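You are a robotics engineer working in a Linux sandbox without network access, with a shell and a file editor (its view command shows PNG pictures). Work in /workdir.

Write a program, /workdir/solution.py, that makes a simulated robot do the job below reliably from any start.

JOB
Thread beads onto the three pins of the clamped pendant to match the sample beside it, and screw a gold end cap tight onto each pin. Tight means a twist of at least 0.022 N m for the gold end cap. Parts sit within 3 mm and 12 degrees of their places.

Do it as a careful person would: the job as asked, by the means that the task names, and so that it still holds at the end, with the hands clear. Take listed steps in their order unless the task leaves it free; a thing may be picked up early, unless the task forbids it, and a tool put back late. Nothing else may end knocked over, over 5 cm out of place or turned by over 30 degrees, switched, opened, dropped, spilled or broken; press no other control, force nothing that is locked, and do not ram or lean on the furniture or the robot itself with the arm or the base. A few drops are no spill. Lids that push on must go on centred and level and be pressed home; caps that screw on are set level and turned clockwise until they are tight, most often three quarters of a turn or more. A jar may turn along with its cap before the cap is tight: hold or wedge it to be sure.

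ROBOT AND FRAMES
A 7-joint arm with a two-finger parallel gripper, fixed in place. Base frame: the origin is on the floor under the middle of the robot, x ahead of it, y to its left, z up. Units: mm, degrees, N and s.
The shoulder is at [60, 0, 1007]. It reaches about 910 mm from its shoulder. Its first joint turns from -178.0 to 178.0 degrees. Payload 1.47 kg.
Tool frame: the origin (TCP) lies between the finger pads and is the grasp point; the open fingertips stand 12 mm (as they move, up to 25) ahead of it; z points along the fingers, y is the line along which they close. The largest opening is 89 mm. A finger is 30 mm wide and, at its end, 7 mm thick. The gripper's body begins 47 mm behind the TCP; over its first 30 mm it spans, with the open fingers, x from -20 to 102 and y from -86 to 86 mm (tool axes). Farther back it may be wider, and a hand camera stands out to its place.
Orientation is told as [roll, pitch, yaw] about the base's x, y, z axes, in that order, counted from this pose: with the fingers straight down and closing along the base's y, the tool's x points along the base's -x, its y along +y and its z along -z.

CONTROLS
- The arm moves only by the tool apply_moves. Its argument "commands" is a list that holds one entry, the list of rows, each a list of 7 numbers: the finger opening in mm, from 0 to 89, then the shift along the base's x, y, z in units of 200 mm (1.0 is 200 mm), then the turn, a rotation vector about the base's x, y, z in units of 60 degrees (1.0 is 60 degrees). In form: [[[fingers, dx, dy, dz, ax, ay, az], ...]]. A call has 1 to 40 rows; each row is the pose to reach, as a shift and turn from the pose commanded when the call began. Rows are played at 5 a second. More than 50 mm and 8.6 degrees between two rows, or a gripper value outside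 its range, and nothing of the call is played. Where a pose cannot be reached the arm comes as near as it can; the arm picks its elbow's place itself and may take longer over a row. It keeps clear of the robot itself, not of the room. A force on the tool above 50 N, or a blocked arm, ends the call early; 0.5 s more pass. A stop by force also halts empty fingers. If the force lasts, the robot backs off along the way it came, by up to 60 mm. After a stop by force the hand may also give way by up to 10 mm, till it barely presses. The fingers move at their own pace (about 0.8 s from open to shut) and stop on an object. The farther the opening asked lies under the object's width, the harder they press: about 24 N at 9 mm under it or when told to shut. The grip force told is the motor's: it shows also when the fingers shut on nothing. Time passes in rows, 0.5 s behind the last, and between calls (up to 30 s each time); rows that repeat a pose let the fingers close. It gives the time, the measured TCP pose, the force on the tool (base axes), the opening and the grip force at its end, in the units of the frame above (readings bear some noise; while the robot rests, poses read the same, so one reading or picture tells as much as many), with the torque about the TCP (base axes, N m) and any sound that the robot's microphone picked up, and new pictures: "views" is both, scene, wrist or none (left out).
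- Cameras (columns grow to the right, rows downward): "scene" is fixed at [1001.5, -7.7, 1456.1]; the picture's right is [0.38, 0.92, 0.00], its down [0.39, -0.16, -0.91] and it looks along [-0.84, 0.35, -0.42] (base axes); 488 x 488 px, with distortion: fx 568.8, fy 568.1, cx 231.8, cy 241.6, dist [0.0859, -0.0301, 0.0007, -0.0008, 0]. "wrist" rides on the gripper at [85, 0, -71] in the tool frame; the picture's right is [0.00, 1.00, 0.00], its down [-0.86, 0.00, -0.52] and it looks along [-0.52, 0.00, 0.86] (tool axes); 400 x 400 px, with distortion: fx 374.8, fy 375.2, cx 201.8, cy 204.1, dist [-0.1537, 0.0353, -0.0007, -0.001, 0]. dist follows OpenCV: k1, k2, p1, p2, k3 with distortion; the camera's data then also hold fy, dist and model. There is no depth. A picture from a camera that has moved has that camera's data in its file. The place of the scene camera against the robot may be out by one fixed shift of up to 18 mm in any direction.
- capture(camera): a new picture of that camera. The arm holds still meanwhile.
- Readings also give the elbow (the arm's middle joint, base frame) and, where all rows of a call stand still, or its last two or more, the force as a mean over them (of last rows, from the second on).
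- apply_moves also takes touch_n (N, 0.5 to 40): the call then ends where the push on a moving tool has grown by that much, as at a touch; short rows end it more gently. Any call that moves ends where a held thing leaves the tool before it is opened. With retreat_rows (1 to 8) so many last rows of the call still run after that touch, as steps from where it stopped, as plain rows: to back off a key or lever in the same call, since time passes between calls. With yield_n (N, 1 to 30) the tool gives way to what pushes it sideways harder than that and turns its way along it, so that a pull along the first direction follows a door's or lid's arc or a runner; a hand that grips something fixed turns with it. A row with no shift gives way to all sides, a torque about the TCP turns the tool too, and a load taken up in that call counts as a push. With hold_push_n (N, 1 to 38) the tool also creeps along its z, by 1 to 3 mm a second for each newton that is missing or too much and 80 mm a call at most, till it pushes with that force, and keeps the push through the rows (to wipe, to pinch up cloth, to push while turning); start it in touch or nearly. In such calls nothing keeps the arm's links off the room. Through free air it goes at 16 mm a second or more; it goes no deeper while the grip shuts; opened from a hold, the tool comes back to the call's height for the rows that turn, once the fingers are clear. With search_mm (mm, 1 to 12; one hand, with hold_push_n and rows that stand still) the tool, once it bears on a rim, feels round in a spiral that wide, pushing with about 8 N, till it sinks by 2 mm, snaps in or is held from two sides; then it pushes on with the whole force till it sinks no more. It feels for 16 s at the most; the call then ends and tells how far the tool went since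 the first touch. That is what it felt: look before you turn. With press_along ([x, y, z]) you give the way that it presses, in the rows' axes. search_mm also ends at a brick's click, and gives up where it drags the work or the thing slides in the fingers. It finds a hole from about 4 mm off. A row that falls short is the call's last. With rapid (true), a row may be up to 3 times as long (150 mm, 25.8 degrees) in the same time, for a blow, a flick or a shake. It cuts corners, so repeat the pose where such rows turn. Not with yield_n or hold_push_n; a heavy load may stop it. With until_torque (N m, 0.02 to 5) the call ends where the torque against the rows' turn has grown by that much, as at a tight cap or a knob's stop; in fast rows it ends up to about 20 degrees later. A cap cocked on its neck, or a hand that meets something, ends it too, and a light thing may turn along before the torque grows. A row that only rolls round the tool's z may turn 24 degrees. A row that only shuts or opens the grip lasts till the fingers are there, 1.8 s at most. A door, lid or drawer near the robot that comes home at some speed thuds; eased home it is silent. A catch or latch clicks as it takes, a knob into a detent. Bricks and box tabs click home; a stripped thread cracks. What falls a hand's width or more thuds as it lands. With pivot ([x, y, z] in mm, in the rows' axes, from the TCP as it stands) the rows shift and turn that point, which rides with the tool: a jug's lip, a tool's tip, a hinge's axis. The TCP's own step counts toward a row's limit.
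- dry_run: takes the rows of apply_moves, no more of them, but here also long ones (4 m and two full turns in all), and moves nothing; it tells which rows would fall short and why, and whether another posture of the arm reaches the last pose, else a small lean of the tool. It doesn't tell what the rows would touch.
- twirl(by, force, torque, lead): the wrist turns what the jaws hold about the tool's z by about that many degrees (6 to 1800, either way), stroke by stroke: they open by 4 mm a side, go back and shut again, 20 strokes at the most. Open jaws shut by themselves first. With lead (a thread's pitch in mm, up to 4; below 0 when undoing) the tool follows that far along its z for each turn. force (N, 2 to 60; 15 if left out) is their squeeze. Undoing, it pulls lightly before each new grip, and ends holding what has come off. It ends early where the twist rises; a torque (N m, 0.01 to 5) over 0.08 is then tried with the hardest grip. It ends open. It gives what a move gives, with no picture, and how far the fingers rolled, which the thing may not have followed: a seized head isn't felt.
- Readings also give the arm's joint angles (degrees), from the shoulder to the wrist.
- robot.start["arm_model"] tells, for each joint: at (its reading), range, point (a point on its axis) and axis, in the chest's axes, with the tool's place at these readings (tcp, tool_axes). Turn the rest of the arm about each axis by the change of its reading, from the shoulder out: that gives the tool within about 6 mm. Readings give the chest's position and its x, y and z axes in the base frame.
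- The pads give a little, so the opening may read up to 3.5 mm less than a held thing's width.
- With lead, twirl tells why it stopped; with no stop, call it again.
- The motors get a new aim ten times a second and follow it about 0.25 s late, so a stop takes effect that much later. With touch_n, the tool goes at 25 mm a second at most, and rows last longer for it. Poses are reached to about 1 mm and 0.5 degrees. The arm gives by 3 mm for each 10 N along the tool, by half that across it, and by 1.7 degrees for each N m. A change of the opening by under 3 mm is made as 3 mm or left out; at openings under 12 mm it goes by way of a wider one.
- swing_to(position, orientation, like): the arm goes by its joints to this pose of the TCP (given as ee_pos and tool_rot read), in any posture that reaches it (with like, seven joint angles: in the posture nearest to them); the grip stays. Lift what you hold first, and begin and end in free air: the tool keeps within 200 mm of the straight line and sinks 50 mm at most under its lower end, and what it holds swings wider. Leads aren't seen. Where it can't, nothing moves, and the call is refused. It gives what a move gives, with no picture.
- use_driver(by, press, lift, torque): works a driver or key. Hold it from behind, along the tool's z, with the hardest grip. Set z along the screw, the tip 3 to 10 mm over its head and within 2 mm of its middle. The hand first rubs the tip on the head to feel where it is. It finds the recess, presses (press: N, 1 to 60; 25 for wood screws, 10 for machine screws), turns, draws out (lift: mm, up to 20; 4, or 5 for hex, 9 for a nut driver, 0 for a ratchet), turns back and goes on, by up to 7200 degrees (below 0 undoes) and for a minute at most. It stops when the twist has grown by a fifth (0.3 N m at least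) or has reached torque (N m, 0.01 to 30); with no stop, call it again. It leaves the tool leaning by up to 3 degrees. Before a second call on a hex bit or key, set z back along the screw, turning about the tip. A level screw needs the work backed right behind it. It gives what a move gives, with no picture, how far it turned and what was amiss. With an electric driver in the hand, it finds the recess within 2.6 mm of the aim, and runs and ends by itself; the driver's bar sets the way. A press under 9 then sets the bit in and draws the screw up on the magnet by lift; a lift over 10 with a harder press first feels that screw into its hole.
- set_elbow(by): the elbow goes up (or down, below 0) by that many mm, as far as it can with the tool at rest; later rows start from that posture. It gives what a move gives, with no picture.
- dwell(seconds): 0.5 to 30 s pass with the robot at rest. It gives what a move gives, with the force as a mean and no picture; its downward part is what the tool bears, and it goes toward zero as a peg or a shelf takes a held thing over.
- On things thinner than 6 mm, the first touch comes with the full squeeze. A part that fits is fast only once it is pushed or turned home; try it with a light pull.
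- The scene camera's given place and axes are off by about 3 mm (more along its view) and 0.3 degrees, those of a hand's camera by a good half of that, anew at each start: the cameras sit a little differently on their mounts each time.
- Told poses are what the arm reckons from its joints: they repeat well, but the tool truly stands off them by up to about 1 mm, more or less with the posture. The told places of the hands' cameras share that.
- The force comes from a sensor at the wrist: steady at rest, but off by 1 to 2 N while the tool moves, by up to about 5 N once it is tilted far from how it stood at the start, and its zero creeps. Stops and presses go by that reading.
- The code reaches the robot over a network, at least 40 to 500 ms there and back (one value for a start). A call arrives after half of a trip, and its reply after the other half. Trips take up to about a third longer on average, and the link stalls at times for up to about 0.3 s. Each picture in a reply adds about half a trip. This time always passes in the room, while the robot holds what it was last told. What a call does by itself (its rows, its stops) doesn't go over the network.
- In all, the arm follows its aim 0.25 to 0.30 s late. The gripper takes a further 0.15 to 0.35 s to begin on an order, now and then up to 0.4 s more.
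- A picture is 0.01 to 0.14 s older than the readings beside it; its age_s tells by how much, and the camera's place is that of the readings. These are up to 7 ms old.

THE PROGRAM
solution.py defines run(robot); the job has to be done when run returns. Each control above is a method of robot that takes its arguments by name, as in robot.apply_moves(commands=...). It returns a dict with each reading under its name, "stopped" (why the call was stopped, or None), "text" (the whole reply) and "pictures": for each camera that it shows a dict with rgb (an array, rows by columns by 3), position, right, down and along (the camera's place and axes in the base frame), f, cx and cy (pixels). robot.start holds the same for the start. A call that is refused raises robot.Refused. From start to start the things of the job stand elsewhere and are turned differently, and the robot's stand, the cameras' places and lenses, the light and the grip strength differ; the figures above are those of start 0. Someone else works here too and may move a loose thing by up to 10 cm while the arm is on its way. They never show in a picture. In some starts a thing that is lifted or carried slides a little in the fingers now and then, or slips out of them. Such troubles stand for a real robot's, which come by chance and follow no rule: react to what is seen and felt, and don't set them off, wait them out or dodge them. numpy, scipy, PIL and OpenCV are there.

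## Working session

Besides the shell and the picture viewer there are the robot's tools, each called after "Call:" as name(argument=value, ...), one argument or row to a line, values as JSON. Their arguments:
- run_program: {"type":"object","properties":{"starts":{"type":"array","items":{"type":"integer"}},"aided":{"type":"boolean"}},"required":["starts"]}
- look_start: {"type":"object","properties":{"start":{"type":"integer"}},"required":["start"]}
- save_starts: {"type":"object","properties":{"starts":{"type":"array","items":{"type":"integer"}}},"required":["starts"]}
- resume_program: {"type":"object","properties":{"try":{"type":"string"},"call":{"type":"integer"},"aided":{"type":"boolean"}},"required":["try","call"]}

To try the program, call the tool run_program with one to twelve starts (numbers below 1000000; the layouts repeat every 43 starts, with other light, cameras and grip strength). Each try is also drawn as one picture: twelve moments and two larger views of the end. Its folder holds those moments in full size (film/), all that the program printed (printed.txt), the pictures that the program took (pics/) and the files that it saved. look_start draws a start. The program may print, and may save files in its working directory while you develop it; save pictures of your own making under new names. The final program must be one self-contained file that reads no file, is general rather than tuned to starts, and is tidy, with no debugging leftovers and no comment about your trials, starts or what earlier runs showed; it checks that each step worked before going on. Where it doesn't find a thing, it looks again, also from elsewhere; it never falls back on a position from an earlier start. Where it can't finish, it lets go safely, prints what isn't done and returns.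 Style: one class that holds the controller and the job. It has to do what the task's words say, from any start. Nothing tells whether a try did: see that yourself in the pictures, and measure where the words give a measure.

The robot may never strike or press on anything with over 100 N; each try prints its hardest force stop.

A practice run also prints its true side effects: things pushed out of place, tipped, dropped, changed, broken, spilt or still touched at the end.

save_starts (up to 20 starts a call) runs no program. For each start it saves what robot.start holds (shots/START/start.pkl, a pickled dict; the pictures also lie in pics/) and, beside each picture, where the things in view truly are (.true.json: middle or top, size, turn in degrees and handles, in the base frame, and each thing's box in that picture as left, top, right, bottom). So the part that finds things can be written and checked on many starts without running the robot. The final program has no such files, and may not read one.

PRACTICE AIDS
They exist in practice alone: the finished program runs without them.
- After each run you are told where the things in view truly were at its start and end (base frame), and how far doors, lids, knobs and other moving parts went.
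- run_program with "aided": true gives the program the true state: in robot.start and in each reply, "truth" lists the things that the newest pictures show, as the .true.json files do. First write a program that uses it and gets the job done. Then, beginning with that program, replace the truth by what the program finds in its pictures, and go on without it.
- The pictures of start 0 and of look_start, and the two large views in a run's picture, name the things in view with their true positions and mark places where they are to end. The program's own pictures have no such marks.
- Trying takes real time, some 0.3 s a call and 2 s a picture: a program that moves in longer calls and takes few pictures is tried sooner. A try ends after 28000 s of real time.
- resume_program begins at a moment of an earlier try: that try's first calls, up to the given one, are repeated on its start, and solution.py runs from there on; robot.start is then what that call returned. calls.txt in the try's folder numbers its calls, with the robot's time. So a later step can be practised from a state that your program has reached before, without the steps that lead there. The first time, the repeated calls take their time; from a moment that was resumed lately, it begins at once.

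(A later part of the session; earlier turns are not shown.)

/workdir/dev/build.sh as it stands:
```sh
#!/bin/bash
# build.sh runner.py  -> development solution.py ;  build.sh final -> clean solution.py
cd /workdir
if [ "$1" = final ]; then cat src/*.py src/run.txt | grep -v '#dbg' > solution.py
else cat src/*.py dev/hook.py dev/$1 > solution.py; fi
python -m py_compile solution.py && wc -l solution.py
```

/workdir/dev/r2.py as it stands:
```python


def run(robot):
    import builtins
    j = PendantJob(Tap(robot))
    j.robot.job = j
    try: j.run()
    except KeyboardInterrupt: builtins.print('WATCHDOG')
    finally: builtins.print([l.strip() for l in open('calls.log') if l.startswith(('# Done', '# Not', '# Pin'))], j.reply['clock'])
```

```bash
cd /workdir; grep -n -B8 -A14 "travel short" runs/037_start14/calls.log | cut -c1-260; dev/build.sh r2.py; wc -l solution.py
```

```text
391-217 apply 2  t=516.9 p=[446.8, 437.2, 987.7] r=[-0.2, 0.1, -18.7] F=[-0.3, 0.8, -0.3] T=[-0.12, -0.05, 0.01] w=23.6/0.0 j=[25, 25, 31, 84, -13, 74, -105] e=1255  
392-# view 65 ['pick_up', 'bring']
393-# hover [-0.19  0.14] 1.17
394-218 apply 9 {'touch_n': 4} t=519.5 p=[446.0, 437.1, 965.4] r=[0.3, 0.1, -18.7] F=[-0.4, 0.8, -0.2] T=[-0.12, -0.05, 0.01] w=23.6/0.1 j=[24, 25, 31, 88, -13, 70, -105] e=1254  
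395-219 apply 2  t=520.9 p=[446.0, 437.1, 965.4] r=[0.3, 0.1, -18.7] F=[-0.3, 0.7, -0.2] T=[-0.11, -0.05, 0.01] w=15.6/28.0 j=[24, 25, 31, 88, -13, 70, -105] e=1254  mean force: [-0.4, 0.71, -0.15] 
396-# gripped [-0.49  0.   20.05] 15.6
397-220 apply 1  t=521.8 p=[446.7, 436.9, 987.7] r=[0.1, 0.0, -18.7] F=[-0.4, 0.7, -0.3] T=[-0.11, -0.07, 0.01] w=15.6/28.4 j=[24, 24, 31, 85, -13, 74, -105] e=1255  
398-221 apply 12  t=523.9 p=[360.9, 445.1, 1130.1] r=[-0.1, -0.2, -23.9] F=[-0.5, 0.7, -0.2] T=[-0.11, -0.07, 0.0] w=0.0/23.0 j=[30, 17, 33, 72, -9, 94, -94] e=1275 stopped in row 8: the held thing left the tool; the commanded pose is now the measured one  hea
399:# travel short [ 360.9  445.1 1130.1  156.1   -0.2] [ 270.13  454.34 1130.75  150.54    0.  ] stopped in row 8: the held thing left the tool; the commanded pose is now the measured one
400-# A purple hexagonal piece slipped out of the fingers.
401-222 apply 2  t=525.6 p=[361.0, 444.9, 1129.9] r=[-0.1, -0.2, -23.9] F=[-0.5, 0.7, -0.3] T=[-0.1, -0.08, 0.01] w=24.0/0.0 j=[30, 17, 33, 72, -9, 94, -94] e=1275  mean force: [-0.47, 0.73, -0.22] 
402-223 apply 1  t=526.5 p=[360.7, 444.9, 1154.1] r=[-0.1, -0.2, -23.9] F=[-0.6, 0.7, -0.3] T=[-0.11, -0.08, 0.01] w=24.0/0.0 j=[32, 19, 33, 64, -11, 100, -94] e=1270  
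403-224 apply 14  t=529.9 p=[455.8, 241.3, 1219.9] r=[0.2, 25.3, -114.4] F=[-0.7, 0.9, -0.5] T=[-0.1, -0.11, -0.05] w=24.0/0.1 j=[6, -15, 14, 98, 22, 79, -47] e=1303  
404-225 apply 3  t=531.3 p=[477.9, 194.2, 1235.5] r=[-0.2, 30.9, -135.2] F=[-0.9, 0.9, -0.3] T=[-0.1, -0.12, -0.09] w=24.0/0.0 j=[1, -21, 13, 104, 21, 70, -33] e=1298  
405-226 apply 2  t=533.4 p=[478.2, 194.7, 1235.5] r=[-0.2, 30.9, -135.3] F=[-0.7, 0.8, -0.3] T=[-0.09, -0.1, -0.07] w=87.6/0.0 j=[1, -21, 13, 104, 21, 70, -33] e=1298  mean force: [-0.82, 0.79, -0.37] 
406-# view 66 ['look_down', 'survey']
407-227 apply 7  t=535.5 p=[384.8, 288.6, 1235.0] r=[-0.1, 30.9, -135.2] F=[-0.6, 0.8, -0.3] T=[-0.09, -0.1, -0.07] w=87.6/0.0 j=[5, -31, 23, 110, 22, 69, -19] e=1283  mean force: [-0.91, 1.04, -0.37] 
408-# view 67 ['look_down', 'survey']
409-228 apply 7  t=537.7 p=[291.3, 382.0, 1234.7] r=[0.0, 30.9, -134.9] F=[-0.7, 0.8, -0.2] T=[-0.09, -0.11, -0.08] w=87.6/0.1 j=[6, -35, 37, 108, 23, 70, -4] e=1272  mean force: [-0.99, 1.1, -0.1] 
410-# view 68 ['look_down', 'survey']
411-229 apply 7  t=539.9 p=[197.9, 475.1, 1235.7] r=[0.0, 31.0, -134.8] F=[-0.7, 0.9, -0.1] T=[-0.12, -0.09, -0.08] w=87.6/0.1 j=[7, -28, 53, 97, 14, 70, 16] e=1280  mean force: [-0.91, 1.02, -0.03] 
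412-# view 69 ['look_down', 'survey']
413-230 apply 1  t=540.9 p=[198.0, 475.0, 1235.6] r=[0.0, 31.0, -134.9] F=[-0.7, 0.8, -0.1] T=[-0.11, -0.1, -0.08] w=87.6/0.1 j=[7, -28, 53, 97, 14, 70, 16] e=1280  
1645 solution.py
1645 solution.py
```

Call:
run_program(
  starts=[235463],
)

```text
start 235463: the program ran to its end; ended at 1040 s after 448 calls; force stops 0; side effects: none; picture: runs/038_start235463/film.png
truly, at the start (base frame, mm): pink barrel bead middle [474.0, 98.0, 952.0], turned 103.0 degrees; teal cube bead middle [362.0, 291.0, 946.0], turned -110.0 degrees; white round bead middle [558.0, 135.0, 947.0], turned 140.0 degrees; silver ribbed bead middle [423.0, 477.0, 944.0], turned 83.0 degrees; purple hexagonal bead middle [457.0, -25.0, 951.0], turned -70.0 degrees; pink round bead middle [561.0, 284.0, 947.0], turned -70.0 degrees; blue barrel bead middle [360.0, 50.0, 947.0], turned 57.0 degrees; white cube bead middle [568.0, 432.0, 946.0], turned 137.0 degrees; pink barrel bead middle [514.0, 238.0, 947.0], turned 26.0 degrees; teal cube bead middle [400.0, 142.0, 946.0], turned -57.0 degrees; white round bead middle [517.0, 419.0, 947.0], turned 176.0 degrees; gold end cap middle [427.0, 370.0, 952.0], turned 3.0 degrees; gold end cap middle [507.0, -25.0, 952.0], turned -90.0 degrees; gold end cap middle [485.0, 37.0, 952.0], turned -143.0 degrees; teal barrel bead middle [407.0, 285.0, 952.0], turned -70.0 degrees
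truly, at the end (base frame, mm): pink barrel bead middle [462.0, 146.0, 1017.0], turned 113.0 degrees; teal cube bead middle [462.0, 214.0, 1031.0], turned -133.0 degrees; white round bead middle [462.0, 146.0, 1045.0], turned 140.0 degrees; silver ribbed bead middle [463.0, 180.0, 1014.0], turned 82.0 degrees; purple hexagonal bead middle [462.0, 180.0, 1025.0], turned -45.0 degrees; pink round bead middle [463.0, 180.0, 1038.0], turned -70.0 degrees; blue barrel bead middle [462.0, 181.0, 1052.0], turned 57.0 degrees; white cube bead middle [462.0, 180.0, 1066.0], turned 135.0 degrees; pink barrel bead middle [462.0, 213.0, 1017.0], turned 23.0 degrees; teal cube bead middle [462.0, 146.0, 1031.0], turned -44.0 degrees; white round bead middle [463.0, 214.0, 1045.0], turned -158.0 degrees; gold end cap middle [462.0, 180.0, 1081.0], turned 7.0 degrees; gold end cap middle [462.0, 214.0, 1059.0], turned -90.0 degrees; gold end cap middle [462.0, 146.0, 1059.0], turned -126.0 degrees; purple round bead middle [507.0, 75.0, 952.0], turned -70.0 degrees; teal barrel bead middle [407.0, 285.0, 952.0], turned -70.0 degrees
truly, parts that move: bench scale tare button slides from 0 (shut) to 2 (open) mm: -0 at the start, -0 to -0 on the way, -0 at the end
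['# Done: all beads are threaded and the three end caps are tight.'] 1039.8
```

```bash
cd /workdir; dev/build.sh final; wc -l solution.py; grep -n "dbg\|print" solution.py; awk 'length>100' solution.py; python -m pyflakes solution.py 2>&1 | head; sed -n 1,420p solution.py
```

```text
1560 solution.py
1560 solution.py
1359:            print(f"A {piece.spot.colour} {piece.shape} piece slipped out of the fingers.")
1547:            print("Done: all beads are threaded and the three end caps are tight.")
1549:            print(f"Not finished: {trouble}.")
1552:                print(f"Pin {number}: {pin.beads} beads on, end cap {cap}.")
1556:            print(f"The hand could not be cleared: {trouble}.")
python3.13: No module named pyflakes
"""Threads beads onto the clamped pendant to match the sample, and screws on the end caps.

Lengths are in mm and angles in degrees. A pose of the hand is [x, y, z, heading, lean]: the
heading is the bearing of the tool's x (the camera's side), and the lean tips the fingers
toward that bearing, so the fingers always close along a level line.
"""
from itertools import product
from types import SimpleNamespace

import cv2
import numpy as np
from scipy import ndimage
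from scipy.optimize import least_squares
from scipy.spatial.transform import Rotation

UP = np.array([0.0, 0.0, 1.0])

# The hand, in tool axes.
FINGERTIP = 24.4
WIDE_OPEN = 88.0
CAMERA_PLACE = np.array([85.0, 0.0, -71.0])
CAMERA_TILT = 31.0
HOVER = 22.0
SWEEP = 45.0

# Log-chroma (red against green, yellow against blue) as seen beside the neutral bench.
COLOURS = {
    "pink": (0.29, 0.12), "teal": (-0.82, -0.35), "purple": (0.43, -0.47),
    "blue": (-0.20, -0.75), "gold": (0.18, 0.54), "pale": (0.015, 0.08),
}
SURE_SPOT = 0.56

# Number of flat sides (0 for round), and the outline as (radius, height) about the middle.
SHAPES = {
    "barrel": (0, [(5.9, -7.5), (6.6, -3.75), (6.8, 0.0), (6.6, 3.75), (5.9, 7.5)]),
    "round": (0, [(6.2, -6.75), (7.4, -4.5), (8.1, -2.25), (8.3, 0.0), (8.1, 2.25), (7.4, 4.5),
                  (6.2, 6.75)]),
    "ribbed": (0, [(5.6, -4.5), (7.0, -2.2), (7.5, 0.0), (7.0, 2.2), (5.6, 4.5)]),
    "cube": (4, [(8.2, -6.5), (9.0, -5.8), (9.0, 5.8), (8.2, 6.5)]),
    "hexagonal": (6, [(7.8, -6.0), (8.7, -5.2), (8.7, 5.2), (7.8, 6.0)]),
    "cap": (0, [(6.0, -7.1), (6.0, 1.6), (5.6, 3.7), (4.3, 5.5), (2.3, 6.7), (0.0, 7.1)]),
}
HALF_LENGTH = {shape: outline[-1][1] for shape, (_, outline) in SHAPES.items()}
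PLAIN_SHAPES = ["barrel", "round", "cube", "hexagonal"]
BORE_RADIUS = 2.2
BORE_SINK = 0.5

# Low things that pieces lie on or against: the bead boards and the clamp's round foot.
BOARD = 5.0
BOARD_HALF_WIDTH = 75.0
FOOT = 8.0
FOOT_RADIUS = 41.0
WORK_RADIUS = 400.0

# An outline is traced on rays from the piece's middle, and predicted from its tangents.
RAY_ANGLES = np.arange(0.0, 360.0, 9.0)
RAY_STEPS = np.arange(0.0, 17.0, 0.2)
NORMAL_ANGLES = np.arange(0.0, 360.0, 3.0)
NEAR_NORMALS = (3 * np.arange(40)[:, None] + np.arange(-20, 21)) % 120
NEAR_COSINES = np.cos(np.radians(3.0 * np.arange(-20, 21))).astype(np.float32)

# The pendant: where its pins stand along it, and heights above the bench.
PIN_PLACES = (-34.0, 0.0, 34.0)
SEAT_HEIGHT = 69.5
MIDDLE_PIN_HEIGHT = 140.0
TALLEST = 150.0

# What stands tall, as blocks of (half length, half width, foot, top).
CLAMP_BLOCKS = [(20, 20, 8, 45), (30, 16, 30, 62), (9, 30, 35, 60), (43, 8, 55, 128),
                (9, 9, 128, TALLEST)]
SAMPLE_BLOCKS = [(46, 31, 8, 46), (43, 9, 46, 128), (9, 9, 128, TALLEST)]

# How far down a pin a bead is surely on it, and the places, as (distance, bearing from the
# hand's heading), at which a bore is tried on the pin's tip one after another.
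ON_PIN = 9.0
PROBES = [(0.0, 0), *((1.6, angle) for angle in (0, 180, 60, 240, 120, 300)),
          *((2.7, angle) for angle in (30, 210, 150, 330, 90, 270)), (0.0, 0)]

# Screwing a cap on: half a stroke's angle, the fingers' openings, and the firm twist (N m).
STROKE = 135.0
CAP_OPEN = 18.0
CAP_SQUEEZE = 4.5
CAP_TORQUE = 0.045


class PendantJob:
    """The arm's controller, the hand camera's vision and the steps of the job."""

    def __init__(self, robot):
        self.robot = robot
        self.shoulder = np.add(robot.start["chest position"], robot.start["arm_model"]["point"][1])
        self.bench = self.shoulder[2] - 70
        self.cast = np.zeros(2, np.float32)
        self.mount = np.zeros(6)
        self.bias = np.zeros(6)
        self.opening = WIDE_OPEN
        self.fixtures = np.empty((0, 3))
        self.boards = []
        self.spots = []
        self.blanks = []
        self.failed_grips = []
        self.pins = []
        self.grip = None
        self.random = np.random.default_rng(0)
        self.aim = None
        self.note(robot.start)

    # ------------------------------------------------------------------ geometry

    @staticmethod
    def wrap(angle, period=360.0):
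        return (angle + period / 2) % period - period / 2

    @staticmethod
    def unit(bearing):
        angle = np.radians(bearing)
        return np.stack([np.cos(angle), np.sin(angle), np.zeros_like(angle)], -1)

    @staticmethod
    def bearing(vector):
        return np.degrees(np.arctan2(vector[..., 1], vector[..., 0]))

    def plan_axes(self, turn):
        """Rows: the level direction of this bearing, and the one to its left."""
        return self.unit(np.array([turn, turn + 90.0]))

    def axes(self, pose):
        """The tool's x, y and z as the columns of a matrix, for one pose or many."""
        ahead, lean = self.unit(pose[..., 3]), np.radians(pose[..., 4])[..., None]
        return np.stack([ahead * np.cos(lean) + UP * np.sin(lean), self.unit(pose[..., 3] - 90),
                         ahead * np.sin(lean) - UP * np.cos(lean)], -1)

    def cameras(self, poses):
        return poses[..., :3] + self.axes(poses) @ CAMERA_PLACE

    # ------------------------------------------------------------------ pictures

    def add_view(self, picture, pose, opening):
        """Keeps a wrist picture together with its geometry, brightness and chroma."""
        rgb = picture["rgb"].astype(np.float32)
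        log = np.log(cv2.GaussianBlur(rgb, (0, 0), 0.7) + 4)
        light = log.mean(2)
        red, green, blue = np.moveaxis(log, 2, 0)
        x, y = (ndimage.gaussian_filter(np.log(rgb + 12), (0.8, 0.8, 0), order=order)
                for order in ((0, 1, 0), (1, 0, 0)))
        edges = np.dstack([(x * x).sum(2), (x * y).sum(2), (y * y).sum(2)])
        edges /= ndimage.maximum_filter(edges[..., 0] + edges[..., 2], 5)[..., None] + 0.02 ** 2
        view = SimpleNamespace(
            edges=edges, rgb=rgb, light=light - np.percentile(light, 85), pose=np.array(pose),
            chroma=np.dstack([red - green, (red + green) / 2 - blue]) - self.cast,
            told_place=np.array(picture["position"], float),
            told_axes=np.array([picture[k] for k in ("right", "down", "along")], float),
            focal=np.array([picture["f"], picture.get("fy", picture["f"])]),
            centre=np.array([picture["cx"], picture["cy"]]),
            dist=np.array(picture.get("dist", np.zeros(5)), float))
        self.mount_camera(view, self.mount)
        view.clear = np.ones(light.shape, np.float32)
        for side in (-1, 1):
            finger = np.array(list(product((-17, 17), (opening / 2 - 0.5, opening / 2 + 14),
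                                           (-12, FINGERTIP + 2)))) * [1, side, 1]
            pixels = self.project(view, pose[:3] + finger @ self.axes(pose).T)
            cv2.fillConvexPoly(view.clear, cv2.convexHull(pixels.astype(np.int32)), 0)
        return view

    def mount_camera(self, view, mount):
        """Corrects a view's place and axes by the bias, and by the camera's set on its mount."""
        tool = self.axes(view.pose)
        view.place = view.told_place + self.bias[:3] + tool @ mount[:3]
        turn = Rotation.from_rotvec(self.bias[3:] + tool @ mount[3:], degrees=True)
        view.axes = turn.apply(view.told_axes)

    def measure_bias(self, views):
        """From opposed views, the error in the camera's pose that does not turn with the hand."""
        gaps = []
        for view in views:
            up, right, along = self.axes(view.pose - [0, 0, 0, 0, CAMERA_TILT]).T
            turn = Rotation.from_matrix(np.array([right, -up, along]).T @ view.told_axes)
            shift = self.cameras(view.pose) - view.told_place
            gaps.append([*shift, *turn.as_rotvec(degrees=True)])
        self.bias = np.mean(gaps, 0)

    @staticmethod
    def project(view, points):
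        local = (points - view.place) @ view.axes.T
        depth = np.maximum(local[..., 2], 1.0)
        x, y = np.clip(local[..., 0] / depth, -1, 1), np.clip(local[..., 1] / depth, -1, 1)
        k1, k2, p1, p2, k3 = view.dist
        r2 = x * x + y * y
        gain = 1 + r2 * (k1 + r2 * (k2 + r2 * k3))
        bent = np.stack([x * gain + 2 * p1 * x * y + p2 * (r2 + 2 * x * x),
                         y * gain + 2 * p2 * x * y + p1 * (r2 + 2 * y * y)], -1)
        return bent * view.focal + view.centre

    def sample(self, view, image, points):
        """The image's values where the points are seen, and whether they are in sight."""
        pixels = self.project(view, points).astype(np.float32)
        table = pixels.reshape(-1, pixels.shape[-2], 2)
        values = cv2.remap(np.asarray(image, np.float32), table, None, cv2.INTER_LINEAR,
                           borderMode=cv2.BORDER_REPLICATE)
        seen = cv2.remap(view.clear, table, None, cv2.INTER_LINEAR) > 0.99
        return values.reshape(points.shape[:-1] + image.shape[2:]), seen.reshape(points.shape[:-1])

    @staticmethod
    def level_grid(middle, reach, step, height):
        ticks = np.arange(-reach, reach + step / 2, step)
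        x, y = np.meshgrid(middle[0] + ticks, middle[1] + ticks, indexing="ij")
        return np.dstack([x, y, np.full_like(x, height)])

    @staticmethod
    def tint(chroma, colour):
        """How surely each chroma is of this colour, from 0 to 1."""
        typical = np.array(COLOURS[colour], np.float32)
        size = np.linalg.norm(typical)
        amount = chroma @ typical / size ** 2
        astray = np.abs(chroma @ (typical[::-1] * [1, -1])) / size ** 2
        return (np.clip((amount - 0.25) / 0.35, 0, 1) * np.clip((3.0 - amount) / 0.5, 0, 1)
                * np.clip((0.4 * amount + 0.04 / size - astray) / 0.15, 0, 1))

    def feature(self, view, name):
        """How surely each pixel is dark, plain (bench or board) or of a colour, from 0 to 1."""
        if name in COLOURS:
            return self.tint(view.chroma, name)
        dark = np.clip((-0.85 - view.light) / 0.3, 0, 1)
        if name == "dark":
            return dark
        return (1 - dark) * np.clip((0.09 - np.linalg.norm(view.chroma, axis=2)) / 0.04, 0, 1)

    def balance_colours(self, views):
        """Takes the colour of the bright parts of these views as neutral from now on."""
        shift = np.median(np.concatenate([v.chroma[v.light > -0.3] for v in views]), axis=0)
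        self.cast = self.cast + shift
        for view in views:
            view.chroma = view.chroma - shift

    def measure_bench(self, views, middle):
        """The height at which the edges in several views lie best upon one another."""
        edges = [np.minimum(ndimage.gaussian_gradient_magnitude(v.light, 1.2), 0.04) for v in views]
        heights = self.shoulder[2] + np.arange(-160.0, 30.0, 1.0)
        agreement = []
        for height in heights:
            grid = self.level_grid(middle, 240, 3, height)
            maps = [self.sample(v, e, grid) for v, e in zip(views, edges)]
            agreement.append(sum(
                np.corrcoef(a[seen_a & seen_b], b[seen_a & seen_b])[0, 1]
                for (a, seen_a), (b, seen_b) in zip(maps, maps[1:])))
        return heights[np.nanargmax(agreement)]

    def locate(self, views, pattern, middle, reach=480, step=3):
        """Finds a thing given as groups of (feature, height, plan points), all of which must show.

        Returns its place on the bench, its turn, and how well it matched (0 to 1).
        """
        layers = []
        for name, height, _ in pattern:
            grid = self.level_grid(middle, reach, step, self.bench + height)
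            maps = [self.sample(v, cv2.GaussianBlur(self.feature(v, name), (0, 0), 1.5), grid)
                    for v in views]
            layers.append((sum(m * seen for m, seen in maps)
                           / (sum(seen for _, seen in maps) + 0.3)).astype(np.float32))
        best = SimpleNamespace(match=-1.0)
        for turn in np.arange(0.0, 180.0, 4.0):
            match = 1.0
            for layer, (_, _, points) in zip(layers, pattern):
                shifts = np.array(points) @ self.plan_axes(turn)[:, :2] / step
                match = match * np.mean([cv2.warpAffine(
                    layer, np.array([[1, 0, -j], [0, 1, -i]]), layer.shape) for i, j in shifts], 0)
            cell = np.unravel_index(match.argmax(), match.shape)
            if match[cell] ** (1 / len(pattern)) > best.match:
                best = SimpleNamespace(match=match[cell] ** (1 / len(pattern)), turn=turn,
                                       place=np.append(grid[cell][:2], self.bench))
        return best

    def find_boards(self, views):
        """The bead boards: squares of their size with a straight edge along every side."""
        step = 1.5
        grid = self.level_grid(self.clamp.place, 330, step, self.bench + BOARD)
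        total, count = 0, 0.5
        for view in views:
            light, seen = self.sample(view, view.light, grid)
            x, y = (ndimage.gaussian_filter(light, 1.0, order=order) for order in ((1, 0), (0, 1)))
            total += seen * (x + 1j * y) ** 2 / (x * x + y * y + 0.015 ** 2)
            count += seen
        plan = self.level_grid((0, 0), 111, step, 0)
        marks, turns = [], np.arange(0.0, 90.0, 1.5)
        for turn in turns:
            along, across = np.moveaxis(np.abs(plan @ self.plan_axes(turn).T), 2, 0)
            sides = (np.maximum(1 - np.abs(np.maximum(along, across) - BOARD_HALF_WIDTH) / step, 0)
                     * np.sign(along - across))
            edges = (total / count * np.exp(-2j * np.radians(turn))).real
            marks.append(cv2.filter2D(edges, -1, sides / np.abs(sides).sum(),
                                      borderType=cv2.BORDER_CONSTANT))
        best = np.max(marks, 0)
        peaks = (best > 0.45) & (best == ndimage.maximum_filter(best, 121))
        return [SimpleNamespace(place=place, turn=turn)
                for place, turn in zip(grid[peaks], turns[np.argmax(marks, 0)[peaks]])]

    def spot_pieces(self, view):
        """Bead-sized patches of colour that lie on the open bench in this view."""
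        height = self.bench + 9
        distance = (height - view.place[2]) / view.axes[2, 2]
        grid = self.level_grid(view.place + distance * view.axes[2], round(0.7 * distance), 1,
                               height)
        chroma, seen = self.sample(view, view.chroma, grid)
        plain, _ = self.sample(view, self.feature(view, "plain"), grid)
        coded = np.clip(128 + 1000 * chroma * (plain > 0.3)[..., None], 0, 255).astype(np.uint8)
        chroma = chroma - (np.dstack([cv2.medianBlur(coded[..., k].copy(), 41)
                                      for k in (0, 1)]) - 128.0) / 1000
        span = np.hypot(*np.mgrid[-17:18, -17:18])

        def mean_over(zone, image):
            return cv2.filter2D((image * seen).astype(np.float32), -1, zone / zone.sum(),
                                borderType=cv2.BORDER_CONSTANT)

        core, ring = span <= 6, (span >= 13) & (span <= 17)
        around = np.maximum(mean_over(ring, seen), 0.6)
        free = np.clip(mean_over(ring, plain) / around / 0.7, 0, 1) * (mean_over(core, seen) > 0.99)
        spots = []
        for colour in COLOURS:
            tint = self.tint(chroma, colour)
            score = (mean_over(core, tint) - 1.5 * mean_over(ring, tint) / around) * free
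            score = cv2.GaussianBlur(score, (0, 0), 2.5)
            peaks = (score > 0.45) & (score == ndimage.maximum_filter(score, 15))
            spots += [SimpleNamespace(place=place, colour=colour, strength=strength, shape=None)
                      for place, strength in zip(grid[peaks], score[peaks])]
        spots.sort(key=lambda spot: -spot.strength)
        return [spot for k, spot in enumerate(spots)
                if all(np.linalg.norm(spot.place - other.place) > 11 for other in spots[:k])]

    # ------------------------------------------------------------------ moving

    def azimuth(self, point):
        return self.bearing(point[..., :2] - self.shoulder[:2])

    def unwound(self, pose):
        """The same pose with its heading counted from straight out, as the last joint turns."""
        pose = np.array(pose, float)
        outward = self.azimuth(pose)
        pose[..., 3] = outward + self.wrap(pose[..., 3] - outward)
        return pose

    def note(self, reply):
        """Takes in a reply's readings, and keeps track of the pose that was last commanded."""
        self.reply = reply
        place = np.array(reply["ee_pos"], float)
        turn = Rotation.from_euler("xyz", reply["tool_rot"], degrees=True) * Rotation.from_quat(
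            [0, 1, 0, 0])
        tool = turn.as_matrix()
        self.pose = self.unwound([*place, self.bearing(tool[:, 1]) + 90,
                                  np.degrees(np.arctan2(tool[2, 0], -tool[2, 2]))])
        self.width = reply["gripper_width"]
        if self.aim is not None and not reply["stopped"]:
            lag, twist = place - self.aim[0], (turn * self.aim[1].inv()).as_rotvec(degrees=True)
            if np.linalg.norm(lag) < 1.2 and np.linalg.norm(twist) < 1.0:
                place = self.aim[0] + lag / 4
                turn = Rotation.from_rotvec(twist / 4, degrees=True) * self.aim[1]
        self.aim = place, turn
        return reply

    def aim_at(self, pose):
        self.aim = pose[:3], Rotation.from_matrix(self.axes(pose))

    def rows_for(self, poses):
        shifts = poses[:, :3] - self.aim[0]
        turns = Rotation.from_matrix(self.axes(poses)) * self.aim[1].inv()
        return np.column_stack([np.full(len(poses), self.opening), shifts / 200,
                                turns.as_rotvec(degrees=True) / 60]).tolist()

    def send(self, poses, **options):
        poses = np.array(poses, float)
        reply = self.robot.apply_moves(commands=[self.rows_for(poses)], **options)
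        self.aim_at(poses[-1])
        return self.note(reply)

    def steps_along(self, waypoints, start=None, stride=44.0):
        """Poses, one row apart, on the straight lines through the waypoints."""
        steps, here = [], self.pose if start is None else start
        for goal in self.unwound(waypoints):
            gap = goal - here
            count = max(np.linalg.norm(gap[:3]) / stride, np.linalg.norm(gap[3:]) / 7.3)
            if count > 1e-3 or not steps:
                steps += list(np.linspace(here, goal, int(count) + 2)[1:])
            here = goal
        return np.array(steps)

    def move(self, *waypoints, stride=44.0, rest=0, **options):
        """Goes through the waypoints; tells whether the hand got to the last one."""
        steps = self.steps_along(waypoints, stride=stride)
        views = options.pop("views", "none")
        while len(steps):
            turned = np.linalg.norm(steps[:, 3:] - self.pose[3:], axis=1)
            count = int(np.clip(np.argmax(np.append(turned, 999) > 100), 1, 36))
            part, steps = steps[:count], steps[count:]
            if not len(steps):
                part, options["views"] = np.vstack([part] + [part[-1]] * rest), views
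            self.send(part, **options)
            gap = self.pose - part[-1]
            short = np.linalg.norm(gap[:3]) > 4 or np.linalg.norm(self.wrap(gap[3:])) > 2
            if short or self.reply["stopped"]:
                return False
        return True

    def shifted(self, shift, pose=None):
        return (self.pose if pose is None else pose) + np.append(shift, [0, 0])

    def withdrawn(self, pose, distance):
        """The pose drawn back along the fingers by one distance or several."""
        return pose - np.multiply.outer(distance, np.append(self.axes(pose)[:, 2], [0, 0]))

    def set_fingers(self, opening, rest=1, **options):
        self.opening = opening
        rows = [[opening] + [0.0] * 6] * (1 + rest)
        self.note(self.robot.apply_moves(commands=[rows], **options))

    def swing_home(self, azimuth):
        """Brings the arm into its working posture, elbow up, high over the bench."""
        pose = self.holding_pose(self.shoulder + 450 * self.unit(azimuth) + 340 * UP, CAMERA_PLACE,
                                 azimuth, CAMERA_TILT)
        for _ in range(2):
            try:
                reply = self.robot.swing_to(
```

```bash
cd /workdir; sed -n 420,860p solution.py
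```

```text
                reply = self.robot.swing_to(
                    position=pose[:3].tolist(),
                    orientation=[0.0, CAMERA_TILT, float(self.wrap(azimuth - 180))],
                    like=[float(azimuth), -20.0, 0.0, 90.0, 0.0, 80.0, 0.0])
                self.aim_at(pose)
                self.note(reply)
                return
            except self.robot.Refused:
                self.note(self.robot.set_elbow(by=200))
                self.move(self.raised(self.pose, self.lowest(pose)), pose)

    # ------------------------------------------------------------------ keeping clear

    @staticmethod
    def hand_boxes(opening):
        """Boxes round the hand as (least, greatest) corners in tool axes, for y of either sign."""
        half = opening / 2
        return np.array([
            [(-15, -1, 3), (15, half + 7.5, FINGERTIP)],
            [(-16, -1, -22), (16, half + 15, 3)],
            [(-15, -1, -33), (15, min(half + 33, 80), -22)],
            [(-15, -1, -62), (15, min(half + 52, 86), -33)],
            [(-24, -1, -80), (33, 53, -44)],
            [(-38, -1, -150), (38, 53, -80)],
            [(-58, -1, -133), (-38, 30, -83)],
            [(33, -1, -133), (106, 17, -62)],
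            [(-70, -1, -300), (70, 70, -150)]])

    def clearance(self, poses, opening, points):
        """For each pose, the gap between the hand and the nearest of the points."""
        gaps = np.full(len(poses), 99.0)
        if len(points):
            local = ((points - poses[:, None, :3]) @ self.axes(poses)).astype(np.float32)
            x, y, z = local[..., 0], np.abs(local[..., 1]), local[..., 2]
            for least, most in self.hand_boxes(opening).tolist():
                outside = np.maximum.reduce([least[0] - x, x - most[0], y - most[1],
                                             least[2] - z, z - most[2]])
                gaps = np.minimum(gaps, outside.min(1))
        return gaps

    def lowest(self, poses):
        """The height of the hand's lowest corner."""
        corners = np.array([(x, 0, z) for box in self.hand_boxes(WIDE_OPEN)
                            for x, z in product(box[:, 0], box[:, 2])])
        return poses[..., 2] + (self.axes(poses)[..., 2, :] @ corners.T).min(-1)

    def reach_left(self, poses):
        """The least of how much farther the arm could stretch, fold or turn its last joint."""
        along = self.axes(poses)[..., 2]
        wrist = poses[..., :3] - 247 * along - self.shoulder
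        axial = np.sum(wrist * along, -1)
        radial = np.linalg.norm(wrist - axial[..., None] * along, axis=-1) - 76
        return np.minimum.reduce([
            630 - np.hypot(axial, radial), np.linalg.norm(wrist[..., :2], axis=-1) - 190,
            160 - np.abs(self.wrap(poses[..., 3] - self.bearing(wrist)))])

    def raised(self, pose, floor):
        """The pose lifted until the hand is above the floor, and drawn in as the reach requires."""
        pose = self.shifted(max(floor - self.lowest(pose), 0) * UP, pose)
        inward = np.outer(np.arange(0, 200, 5), np.append(-self.unit(self.azimuth(pose)), [0, 0]))
        return (pose + inward)[np.argmax(self.reach_left(pose + inward) > 0)]

    def clear_way(self, way):
        """Whether the hand can follow the waypoints; it needs less room close to a tight end."""
        steps, ends = self.steps_along(way, stride=12), np.array([self.pose, way[-1]])
        if self.reach_left(steps).min() < min(-10, self.reach_left(ends).min() - 3):
            return False
        room = self.clearance(ends, self.width, self.fixtures) - 1
        needed = np.min(room + np.linalg.norm(steps[:, None] - ends, axis=2) / 8, axis=1)
        return np.all(self.clearance(steps, self.width, self.fixtures)
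                      > np.minimum(needed, np.clip(room.min(), 7, 12)))

    def go(self, goal, **options):
        """Takes the lowest way past the clamp and the sample, or a detour; tells if it arrived."""
        ends = np.array([self.pose, self.unwound(goal)])
        for spread, height in product(np.linspace(0, 1, 100) ** 0.25, (35, 70, 105, TALLEST + 15)):
            corners = ends + spread * self.random.normal(0, [30, 30, 0, 15, 15], (2, 5))
            line = np.linspace(*(self.raised(pose, self.bench + height) for pose in corners), 5)
            way = [self.raised(pose, self.bench + height) for pose in line] + [ends[1]]
            if self.clear_way(way):
                return self.move(*way, **options)
        return False

    def go_high(self):
        """Lifts the hand well above the work; tells whether it is there."""
        self.go(self.raised(self.pose, self.bench + TALLEST + 70))
        return self.lowest(self.pose) > self.bench + TALLEST + 50

    def travel(self, goal, **options):
        """Goes to the goal, by way of the working posture if the arm has wound itself up."""
        joints = self.reply["joint angles"]
        for afresh in (abs(joints[2]) > (50 if self.grip is None else 85) or joints[5] < 8, True):
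            if afresh and self.go_high():
                self.swing_home(self.azimuth(goal))
            if self.go(goal, **options):
                return True
            if self.reply["stopped"]:
                break
        return False

    def lower(self, *stages, touch=3.0, along=-UP):
        """Goes straight on in stages of (distance, step); tells whether something stopped it."""
        depths = [0.0]
        for distance, step in stages:
            if distance > 0:
                depths += list(depths[-1] + np.linspace(0, distance, int(distance / step) + 2)[1:])
        start = np.append(self.aim[0], self.pose[3:])
        poses = start + np.outer(depths[1:] + depths[-1:], [*along, 0, 0])
        return bool(self.send(poses, touch_n=touch)["stopped"])

    def rise(self, height):
        self.move(self.raised(self.pose, self.lowest(self.pose) + height))

    def add_fixture(self, thing, blocks):
        """Enters a tall thing as blocks of (half length, half width, foot, top) about its place."""
        for length, width, foot, top in blocks:
            x, y, z = np.meshgrid(*(np.linspace(a, b, int((b - a) / 9) + 2) for a, b in (
                (-length, length), (-width, width), (foot, top))))
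            shell = (abs(x) == length) | (abs(y) == width) | (z == top)
            points = np.stack([x, y, z], -1)[shell] @ np.vstack([self.plan_axes(thing.turn), UP])
            self.fixtures = np.vstack([self.fixtures, thing.place + points])

    # ------------------------------------------------------------------ looking

    def holding_pose(self, place, local, heading, lean=0.0):
        """The hand's pose that brings a point given in tool axes to this place."""
        pose = np.array([*place, heading, lean], float)
        pose[:3] -= self.axes(pose) @ local
        return pose

    def viewing_pose(self, target, heading, lean, distance, right=0.0, down=0.0):
        """The pose that shows the target at this distance, so far off the picture's middle."""
        looking = self.axes(np.array([0, 0, 0, heading, lean - CAMERA_TILT], float))
        place = target - looking @ [-down, right, distance]
        return self.holding_pose(place, CAMERA_PLACE, heading, lean)

    def look(self, pose):
        """A wrist picture from this pose, or from as near to it as the hand gets."""
        if self.opening == WIDE_OPEN:
            self.travel(pose, rest=2, views="wrist")
        elif self.travel(pose):
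            self.set_fingers(WIDE_OPEN, views="wrist")
        return self.picture()

    def picture(self):
        shown = self.reply.get("pictures") or self.robot.capture(camera="wrist")["pictures"]
        return self.add_view(shown["wrist"], self.pose, self.width)

    # ------------------------------------------------------------------ finding the work

    def look_down(self, places, heading, height):
        """Pictures from straight above these places, or from as near to them as the arm gets."""
        poses = [self.holding_pose(np.append(place[:2], self.bench + height), CAMERA_PLACE, heading,
                                   CAMERA_TILT) for place in places]
        return [self.look(self.raised(pose, self.bench + TALLEST + 50)) for pose in poses]

    def find_clamp(self):
        """Looks over the bench, first where the scene camera points, until the clamp shows."""
        scene = self.robot.start["pictures"]["scene"]
        place, along = np.array(scene["position"]), np.array(scene["along"])
        first = self.azimuth(place + along * (self.bench + TALLEST - place[2]) / along[2])
        circle = self.unit(np.arange(0.0, 360.0, 30.0))[:, :2]
        pattern = [("dark", 6, 35 * circle), ("plain", 3, 50 * circle),
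                   ("gold", SEAT_HEIGHT - 2, [(x, 0) for x in (-34, -17, 0, 17, 34)])]
        for turn in (0, 40, -40, 80, -80, 120, -120):
            azimuth = np.clip(first + turn, -140, 140)
            self.swing_home(azimuth)
            outward, left = self.plan_axes(azimuth)
            middle = self.shoulder + 460 * outward
            views = self.look_down([middle + y * left for y in (-120, 0, 120)], azimuth, 420)
            self.balance_colours(views)
            self.bench = self.measure_bench(views, middle)
            clamp = self.locate(views, pattern, middle)
            if clamp.match > 0.55:
                self.enter_clamp(clamp)
                return
            self.bench = self.shoulder[2] - 70
        raise RuntimeError("the clamp was not found")

    def enter_clamp(self, clamp):
        """Notes where the clamp stands, and the bearing across its pins, away from the robot."""
        azimuth = self.azimuth(clamp.place)
        self.clamp, self.outward = clamp, azimuth + self.wrap(clamp.turn + 90 - azimuth, 180)
        self.fixtures = self.fixtures[:0]
        self.add_fixture(clamp, CLAMP_BLOCKS)

    def pin_strip(self, view, foot, heights, reach):
        """The picture on an upright strip through a pin, facing the camera: rows are heights."""
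        across = self.unit(self.bearing(foot - view.place) + 90)
        offsets = np.arange(-reach, reach + 0.05, 0.1)
        points = foot + heights[:, None, None] * UP + offsets[:, None] * across
        rgb, chroma = (self.sample(view, image, points)[0] for image in (view.rgb, view.chroma))
        return points, rgb, chroma

    def sight_pin(self, view, foot, reach):
        """The direction of a pin's middle line in the camera's own axes."""
        points, rgb, chroma = self.pin_strip(view, foot, np.arange(14.0, 42.0, 0.7), reach)
        gold = ndimage.gaussian_filter1d(self.tint(chroma, "gold").mean(0), 8)
        middle = gold[30:-30].argmax() + 30
        near = slice(middle - 30, middle + 31)
        rgb = rgb[:, near]
        behind = np.linspace(rgb[:, :5].mean(1), rgb[:, -5:].mean(1), rgb.shape[1], axis=1)
        unlike = np.median(np.linalg.norm(rgb - behind, axis=2), axis=0)
        cover = np.clip(unlike / (0.4 * unlike.max() + 1e-6) - 0.4, 1e-6, 1)
        line = cover @ points[:, near].mean(0) / cover.sum()
        return view.axes @ (line - view.place)

    def measure_pins(self):
        """Places the three pins, and the camera on its mount, by sight and then by touch."""
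        pattern = [("gold", SEAT_HEIGHT + up, [(x, 0)]) for x in PIN_PLACES for up in (12, 22, 32)]
        for distance in (182, 200):
            target = self.clamp.place + (SEAT_HEIGHT + 30) * UP
            poses = [self.viewing_pose(target, self.outward + turn, 0, distance, right)
                     for turn, right in ((-90, -65), (-90, 65), (0, 0), (90, -65), (90, 65))]
            views = [self.look(self.raised(pose, self.bench + TALLEST)) for pose in poses]
            self.measure_bias(views[:2] + views[3:])
            for view in views:
                self.mount_camera(view, self.mount)
            row = self.locate(views, pattern, self.clamp.place, reach=65, step=1)
            if row.match > 0.15:
                self.enter_clamp(row)
            if not self.fit_pins(views):
                continue
            seen = self.pins[1].tip
            self.set_fingers(16)
            self.travel(self.holding_pose(seen + 7 * UP, [0, 11.5, FINGERTIP], self.outward + 90))
            touched = self.lower((14, 1.3))
            felt = self.pose[2] - FINGERTIP
            self.rise(20)
            if touched:
                self.mount[2] += seen[2] - felt
                self.bench = self.clamp.place[2] = felt - MIDDLE_PIN_HEIGHT
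                if self.fit_pins(views):
                    return
        raise RuntimeError("the pins could not be made out")

    def fit_pins(self, views):
        """Fits the pins and the camera's mount to the views; tells whether they agree."""
        feet = (self.clamp.place + SEAT_HEIGHT * UP
                + np.outer(PIN_PLACES, self.unit(self.outward + 90)))

        def misses(guess):
            gaps = []
            for view, seen in zip(views, sights):
                self.mount_camera(view, guess[:6])
                rays = self.unit(self.bearing(seen @ view.axes) + 90)[:, :2]
                gaps += list(np.sum((guess[6:].reshape(3, 2) - view.place[:2]) * rays, 1))
            return [*gaps, *(0.1 * guess[:2]), 10 * (guess[2] - self.mount[2]), *guess[3:6]]

        mount = self.mount
        for view in views:
            self.mount_camera(view, mount)
        for reach in (8, 6, 4):
            sights = np.array([[self.sight_pin(v, foot, reach) for foot in feet] for v in views])
            fit = least_squares(misses, np.append(mount, feet[:, :2]), loss="soft_l1", f_scale=0.2)
            mount, feet[:, :2] = fit.x[:6], fit.x[6:].reshape(3, 2)
            error = np.median(np.abs(misses(fit.x)[:-6]))
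        spacing = np.linalg.norm(np.diff(feet, axis=0), axis=1)
        if error > 0.4 or np.abs(spacing - np.diff(PIN_PLACES)).max() > 1.5:
            return False
        self.mount = mount
        self.enter_clamp(SimpleNamespace(place=feet[1] - SEAT_HEIGHT * UP,
                                         turn=self.bearing(feet[2] - feet[0])))
        self.pins = [SimpleNamespace(tip=self.sight_tip(views, foot), top=foot[2], side=side,
                                     beads=0, capped=False)
                     for foot, side in zip(feet, (-90, 90, 90))]
        return True

    def sight_tip(self, views, foot):
        """Where a pin ends: up to there it differs from what lies to either side of it."""
        heights, tips = np.arange(15.0, 95.0, 0.25), []
        for view in views:
            _, rgb, _ = self.pin_strip(view, foot, heights, 2.5)
            unlike = np.minimum(*(np.linalg.norm(rgb[:, 17:34] - rgb[:, [side]], axis=2).mean(1)
                                  for side in (0, -1)))
            tips.append(heights[np.cumsum(
                np.minimum(unlike / np.median(unlike[:80]), 0.8) - 0.4).argmax()])
        return foot + np.median(tips) * UP

    def survey(self, number=0):
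        """Looks down on the bench to both sides of the clamp; later rounds look from elsewhere."""
        outward, left = self.plan_axes(self.outward)
        ahead, aside = ((0, 0), (110, 60), (-70, -60))[number % 3]
        places = [self.clamp.place + ahead * outward + (aside + y) * left
                  for y in np.linspace(-330, 330, 6)]
        if np.linalg.norm(places[0] - self.pose[:3]) > np.linalg.norm(places[-1] - self.pose[:3]):
            places.reverse()
        return self.look_down(places, self.outward, 400)

    def find_sample(self):
        stand = [(x, y) for x in (-36, 0, 36) for y in (-22, 22)]
        around = [(x, y) for x in (-60, 0, 60) for y in (-45, 45)] + [(-60, 0), (60, 0)]
        pattern = [("gold", height, [(x, 0)]) for x, height in zip(PIN_PLACES, (121, 142, 121))]
        pattern += [("dark", 42, stand), ("plain", 3, around)]
        views = []
        for number in range(3):
            views += self.survey(number)
            sample = self.locate(views, pattern, self.clamp.place)
            if sample.match > 0.6:
                self.model = sample
                self.add_fixture(sample, SAMPLE_BLOCKS)
                self.enter_spots(views)
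                self.overview, self.boards = views, self.find_boards(views)
                return
        raise RuntimeError("the sample was not found")

    def in_sight(self, place, target, margin):
        """Whether the line from the target to a camera's place passes the clamp and the sample."""
        line = (place - target) / np.linalg.norm(place - target)
        along = (self.fixtures - target) @ line
        beside = np.linalg.norm(self.fixtures - target - np.outer(along, line), axis=1)
        return not np.any((along > 12) & (beside < margin))

    def enter_spots(self, views):
        """Adds the pieces that these views show to those known, by colour and rough place."""
        for view in views:
            for spot in self.spot_pieces(view):
                if (np.linalg.norm(spot.place - self.clamp.place) > WORK_RADIUS
                        or not self.in_sight(view.place, spot.place, 9)):
                    continue
                known = [s for s in self.spots if np.linalg.norm(s.place[:2] - spot.place[:2]) < 13]
                if not known:
                    self.spots.append(spot)
                elif known[0].strength < spot.strength:
                    vars(known[0]).update(vars(spot))

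    def free_to_look(self, poses):
        return ((self.reach_left(poses) > 0) & (self.lowest(poses) > self.bench + 30)
                & (self.clearance(poses, WIDE_OPEN, self.fixtures) > 12))

    def side_views(self, thing, angles, earlier=()):
        """Slanting pictures of a row of pins, from about these angles off its front or back."""
        target = thing.place + (SEAT_HEIGHT + 38) * UP
        poses = self.unwound([self.viewing_pose(target, heading, lean, distance, 0, down)
                              for heading in thing.turn + np.arange(0, 360, 9)
                              for distance in (178, 190, 205, 225)
                              for lean, down in ((-25, 20), (-12, 35), (0, 45))])
        poses = poses[self.free_to_look(poses)]
        sights = target - self.cameras(poses)
        bearings = self.bearing(sights)
        askew = self.wrap(bearings - thing.turn - 90, 180)
        views = list(earlier)
        for angle in angles:
            stale = sum(np.abs(self.wrap(bearings - self.bearing(target - view.place))) < 10
                        for view in views)
            cost = (1.5 * np.abs(askew - angle) + 3 * np.maximum(np.abs(askew) - 45, 0) + 40 * stale
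                    + np.linalg.norm(sights, axis=1) / 2 - sights[:, 2] / 3
                    + np.abs(poses[:, 3:] - self.pose[3:]).sum(1) / 15)
            views.append(self.look(poses[cost.argmin()]))
        return views

    def close_views(self, target, earlier):
        """Two near pictures of a place on the bench, steep and slanting, from a new side."""
        options = []
        for heading, lean, distance in product(self.outward + np.arange(-180, 180, 30),
                                               (0, -20, 20, 40), (160, 185, 215, 250, 300)):
            pair = self.unwound([self.viewing_pose(target, heading, lean, distance, -45, -45),
                                 self.viewing_pose(target, heading, lean, distance + 15, 35, 30)])
            stale = sum(abs(self.wrap(heading - view.pose[3])) < 50 for view in earlier)
            cost = 4 * distance + 150 * stale + 6 * abs(lean) + abs(pair[0, 3] - self.pose[3])
            options.append((cost, pair))
        options.sort(key=lambda option: option[0])
        for margin, (_, pair) in product((14, 7), options):
            if self.free_to_look(pair).all() and all(
                    self.in_sight(camera, target, margin) for camera in self.cameras(pair)):
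                return [self.look(pose) for pose in pair]
        return []

    # ------------------------------------------------------------------ telling pieces apart

    def outline_map(self, view, middle, colour=None):
        """Rays from a piece's middle across the line of sight, rated for where its colour ends."""
        distance = np.linalg.norm(middle - view.place)
        sight = (middle - view.place) / distance
        across = np.cross(view.axes[1], sight)
        across /= np.linalg.norm(across)
        plane = np.array([across, np.cross(sight, across)])
        chart = SimpleNamespace(
            view=view, middle=middle, sight=sight, rating=None,
            rays=self.unit(RAY_ANGLES)[:, :2] @ plane,
            normals=self.unit(NORMAL_ANGLES)[:, :2] @ plane - 7.5 / distance * sight)
        if colour:
            points = middle + chart.rays[:, None] * RAY_STEPS[:, None]
            rgb, seen = self.sample(view, view.rgb, points)
            chroma, _ = self.sample(view, view.chroma, points)
            chroma = ndimage.gaussian_filter1d(chroma, 0.6, 0, mode="wrap")
            ground = np.median(chroma[:, RAY_STEPS > 13], axis=(0, 1))
            own = self.tint(chroma - np.clip(ground, -0.03, 0.03), colour) * seen
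            gain = np.cumsum(own - 0.35, 1) * RAY_STEPS[1]
            gain -= gain.max(1, keepdims=True)
            slope = np.linalg.norm(ndimage.gaussian_filter1d(rgb, 1.0, 1, order=1), axis=2)
            edge = slope * np.exp(gain / 0.7)
            chart.rating = edge / (edge.max(1, keepdims=True) + 0.3) + 0.1 * np.maximum(gain, -4)
        return chart

    def stances(self, guesses):
        """Middles, bore axes and the two directions across them, from rows of
        [x, y, z, bearing of the axis, its tilt, spin about it]."""
        tilt, spin = np.radians(guesses[:, 4:5]), np.radians(guesses[:, 5:6])
        ahead, left = self.unit(guesses[:, 3]), self.unit(guesses[:, 3] + 90)
        axis = ahead * np.sin(tilt) + UP * np.cos(tilt)
        down = ahead * np.cos(tilt) - UP * np.sin(tilt)
        return (guesses[:, :3], axis, down * np.cos(spin) + left * np.sin(spin),
                left * np.cos(spin) - down * np.sin(spin))

    def extent(self, shape, guesses, directions):
        """How far each guessed piece reaches from its middle in each direction."""
        sides, outline = SHAPES[shape]
        along, flat, other = (v @ directions.T for v in self.stances(guesses)[1:])
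        spread = np.hypot(flat, other)
        if sides:
            sector = 2 * np.pi / sides
            spread = spread * np.cos(np.arctan2(other, flat) % sector - sector / 2)
        return np.maximum.reduce([radius * spread + height * along for radius, height in outline])

    def outline_radii(self, shape, guesses, chart):
        support = (self.extent(shape, guesses, chart.normals)
                   + (guesses[:, :3] - chart.middle) @ chart.normals.T)
        nearness = (1 / np.maximum(support, 0.5)).astype(np.float32)
        return 1 / (nearness[:, NEAR_NORMALS] * NEAR_COSINES).max(2)

    def bore_match(self, shape, guesses, chart):
        """Above zero where the bore should show and is dark, below zero where it is not."""
        middle, axis, flat, other = self.stances(guesses)
        facing = axis @ -chart.sight
        end = middle + axis * np.sign(facing)[:, None] * (HALF_LENGTH[shape] - BORE_SINK)
        circle = self.unit(np.arange(0.0, 360.0, 36.0))
        spokes = circle[:, :1] * flat[:, None] + circle[:, 1:2] * other[:, None]
        radii = np.array([BORE_RADIUS - 0.6, BORE_RADIUS + 0.7, 4.0, 5.8])[:, None, None]
        rings = end[:, None, None] + radii * spokes[:, None]
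        light, _ = self.sample(chart.view, chart.view.light, rings)
        contrast = np.tanh((light[:, 1] - light[:, 0]) / 0.5).mean(1) - 0.25
        if shape == "ribbed":
            # The metal bead's hollow end mirrors the dark above it, out to its bright rim.
            contrast = 0.5 * contrast + np.tanh((light[:, 3] - light[:, 2]) / 0.5).mean(1) + 0.1
        shows = np.clip((np.abs(facing) - 0.2) / 0.3, 0, 1)
        return contrast * shows * ((facing < 0) | (shape != "cap"))

    def edge_match(self, view, points, tangents):
        """About 1 where a sharp edge runs through a point along its tangent, else less."""
        run = self.project(view, points + 0.1 * tangents) - self.project(view, points)
```

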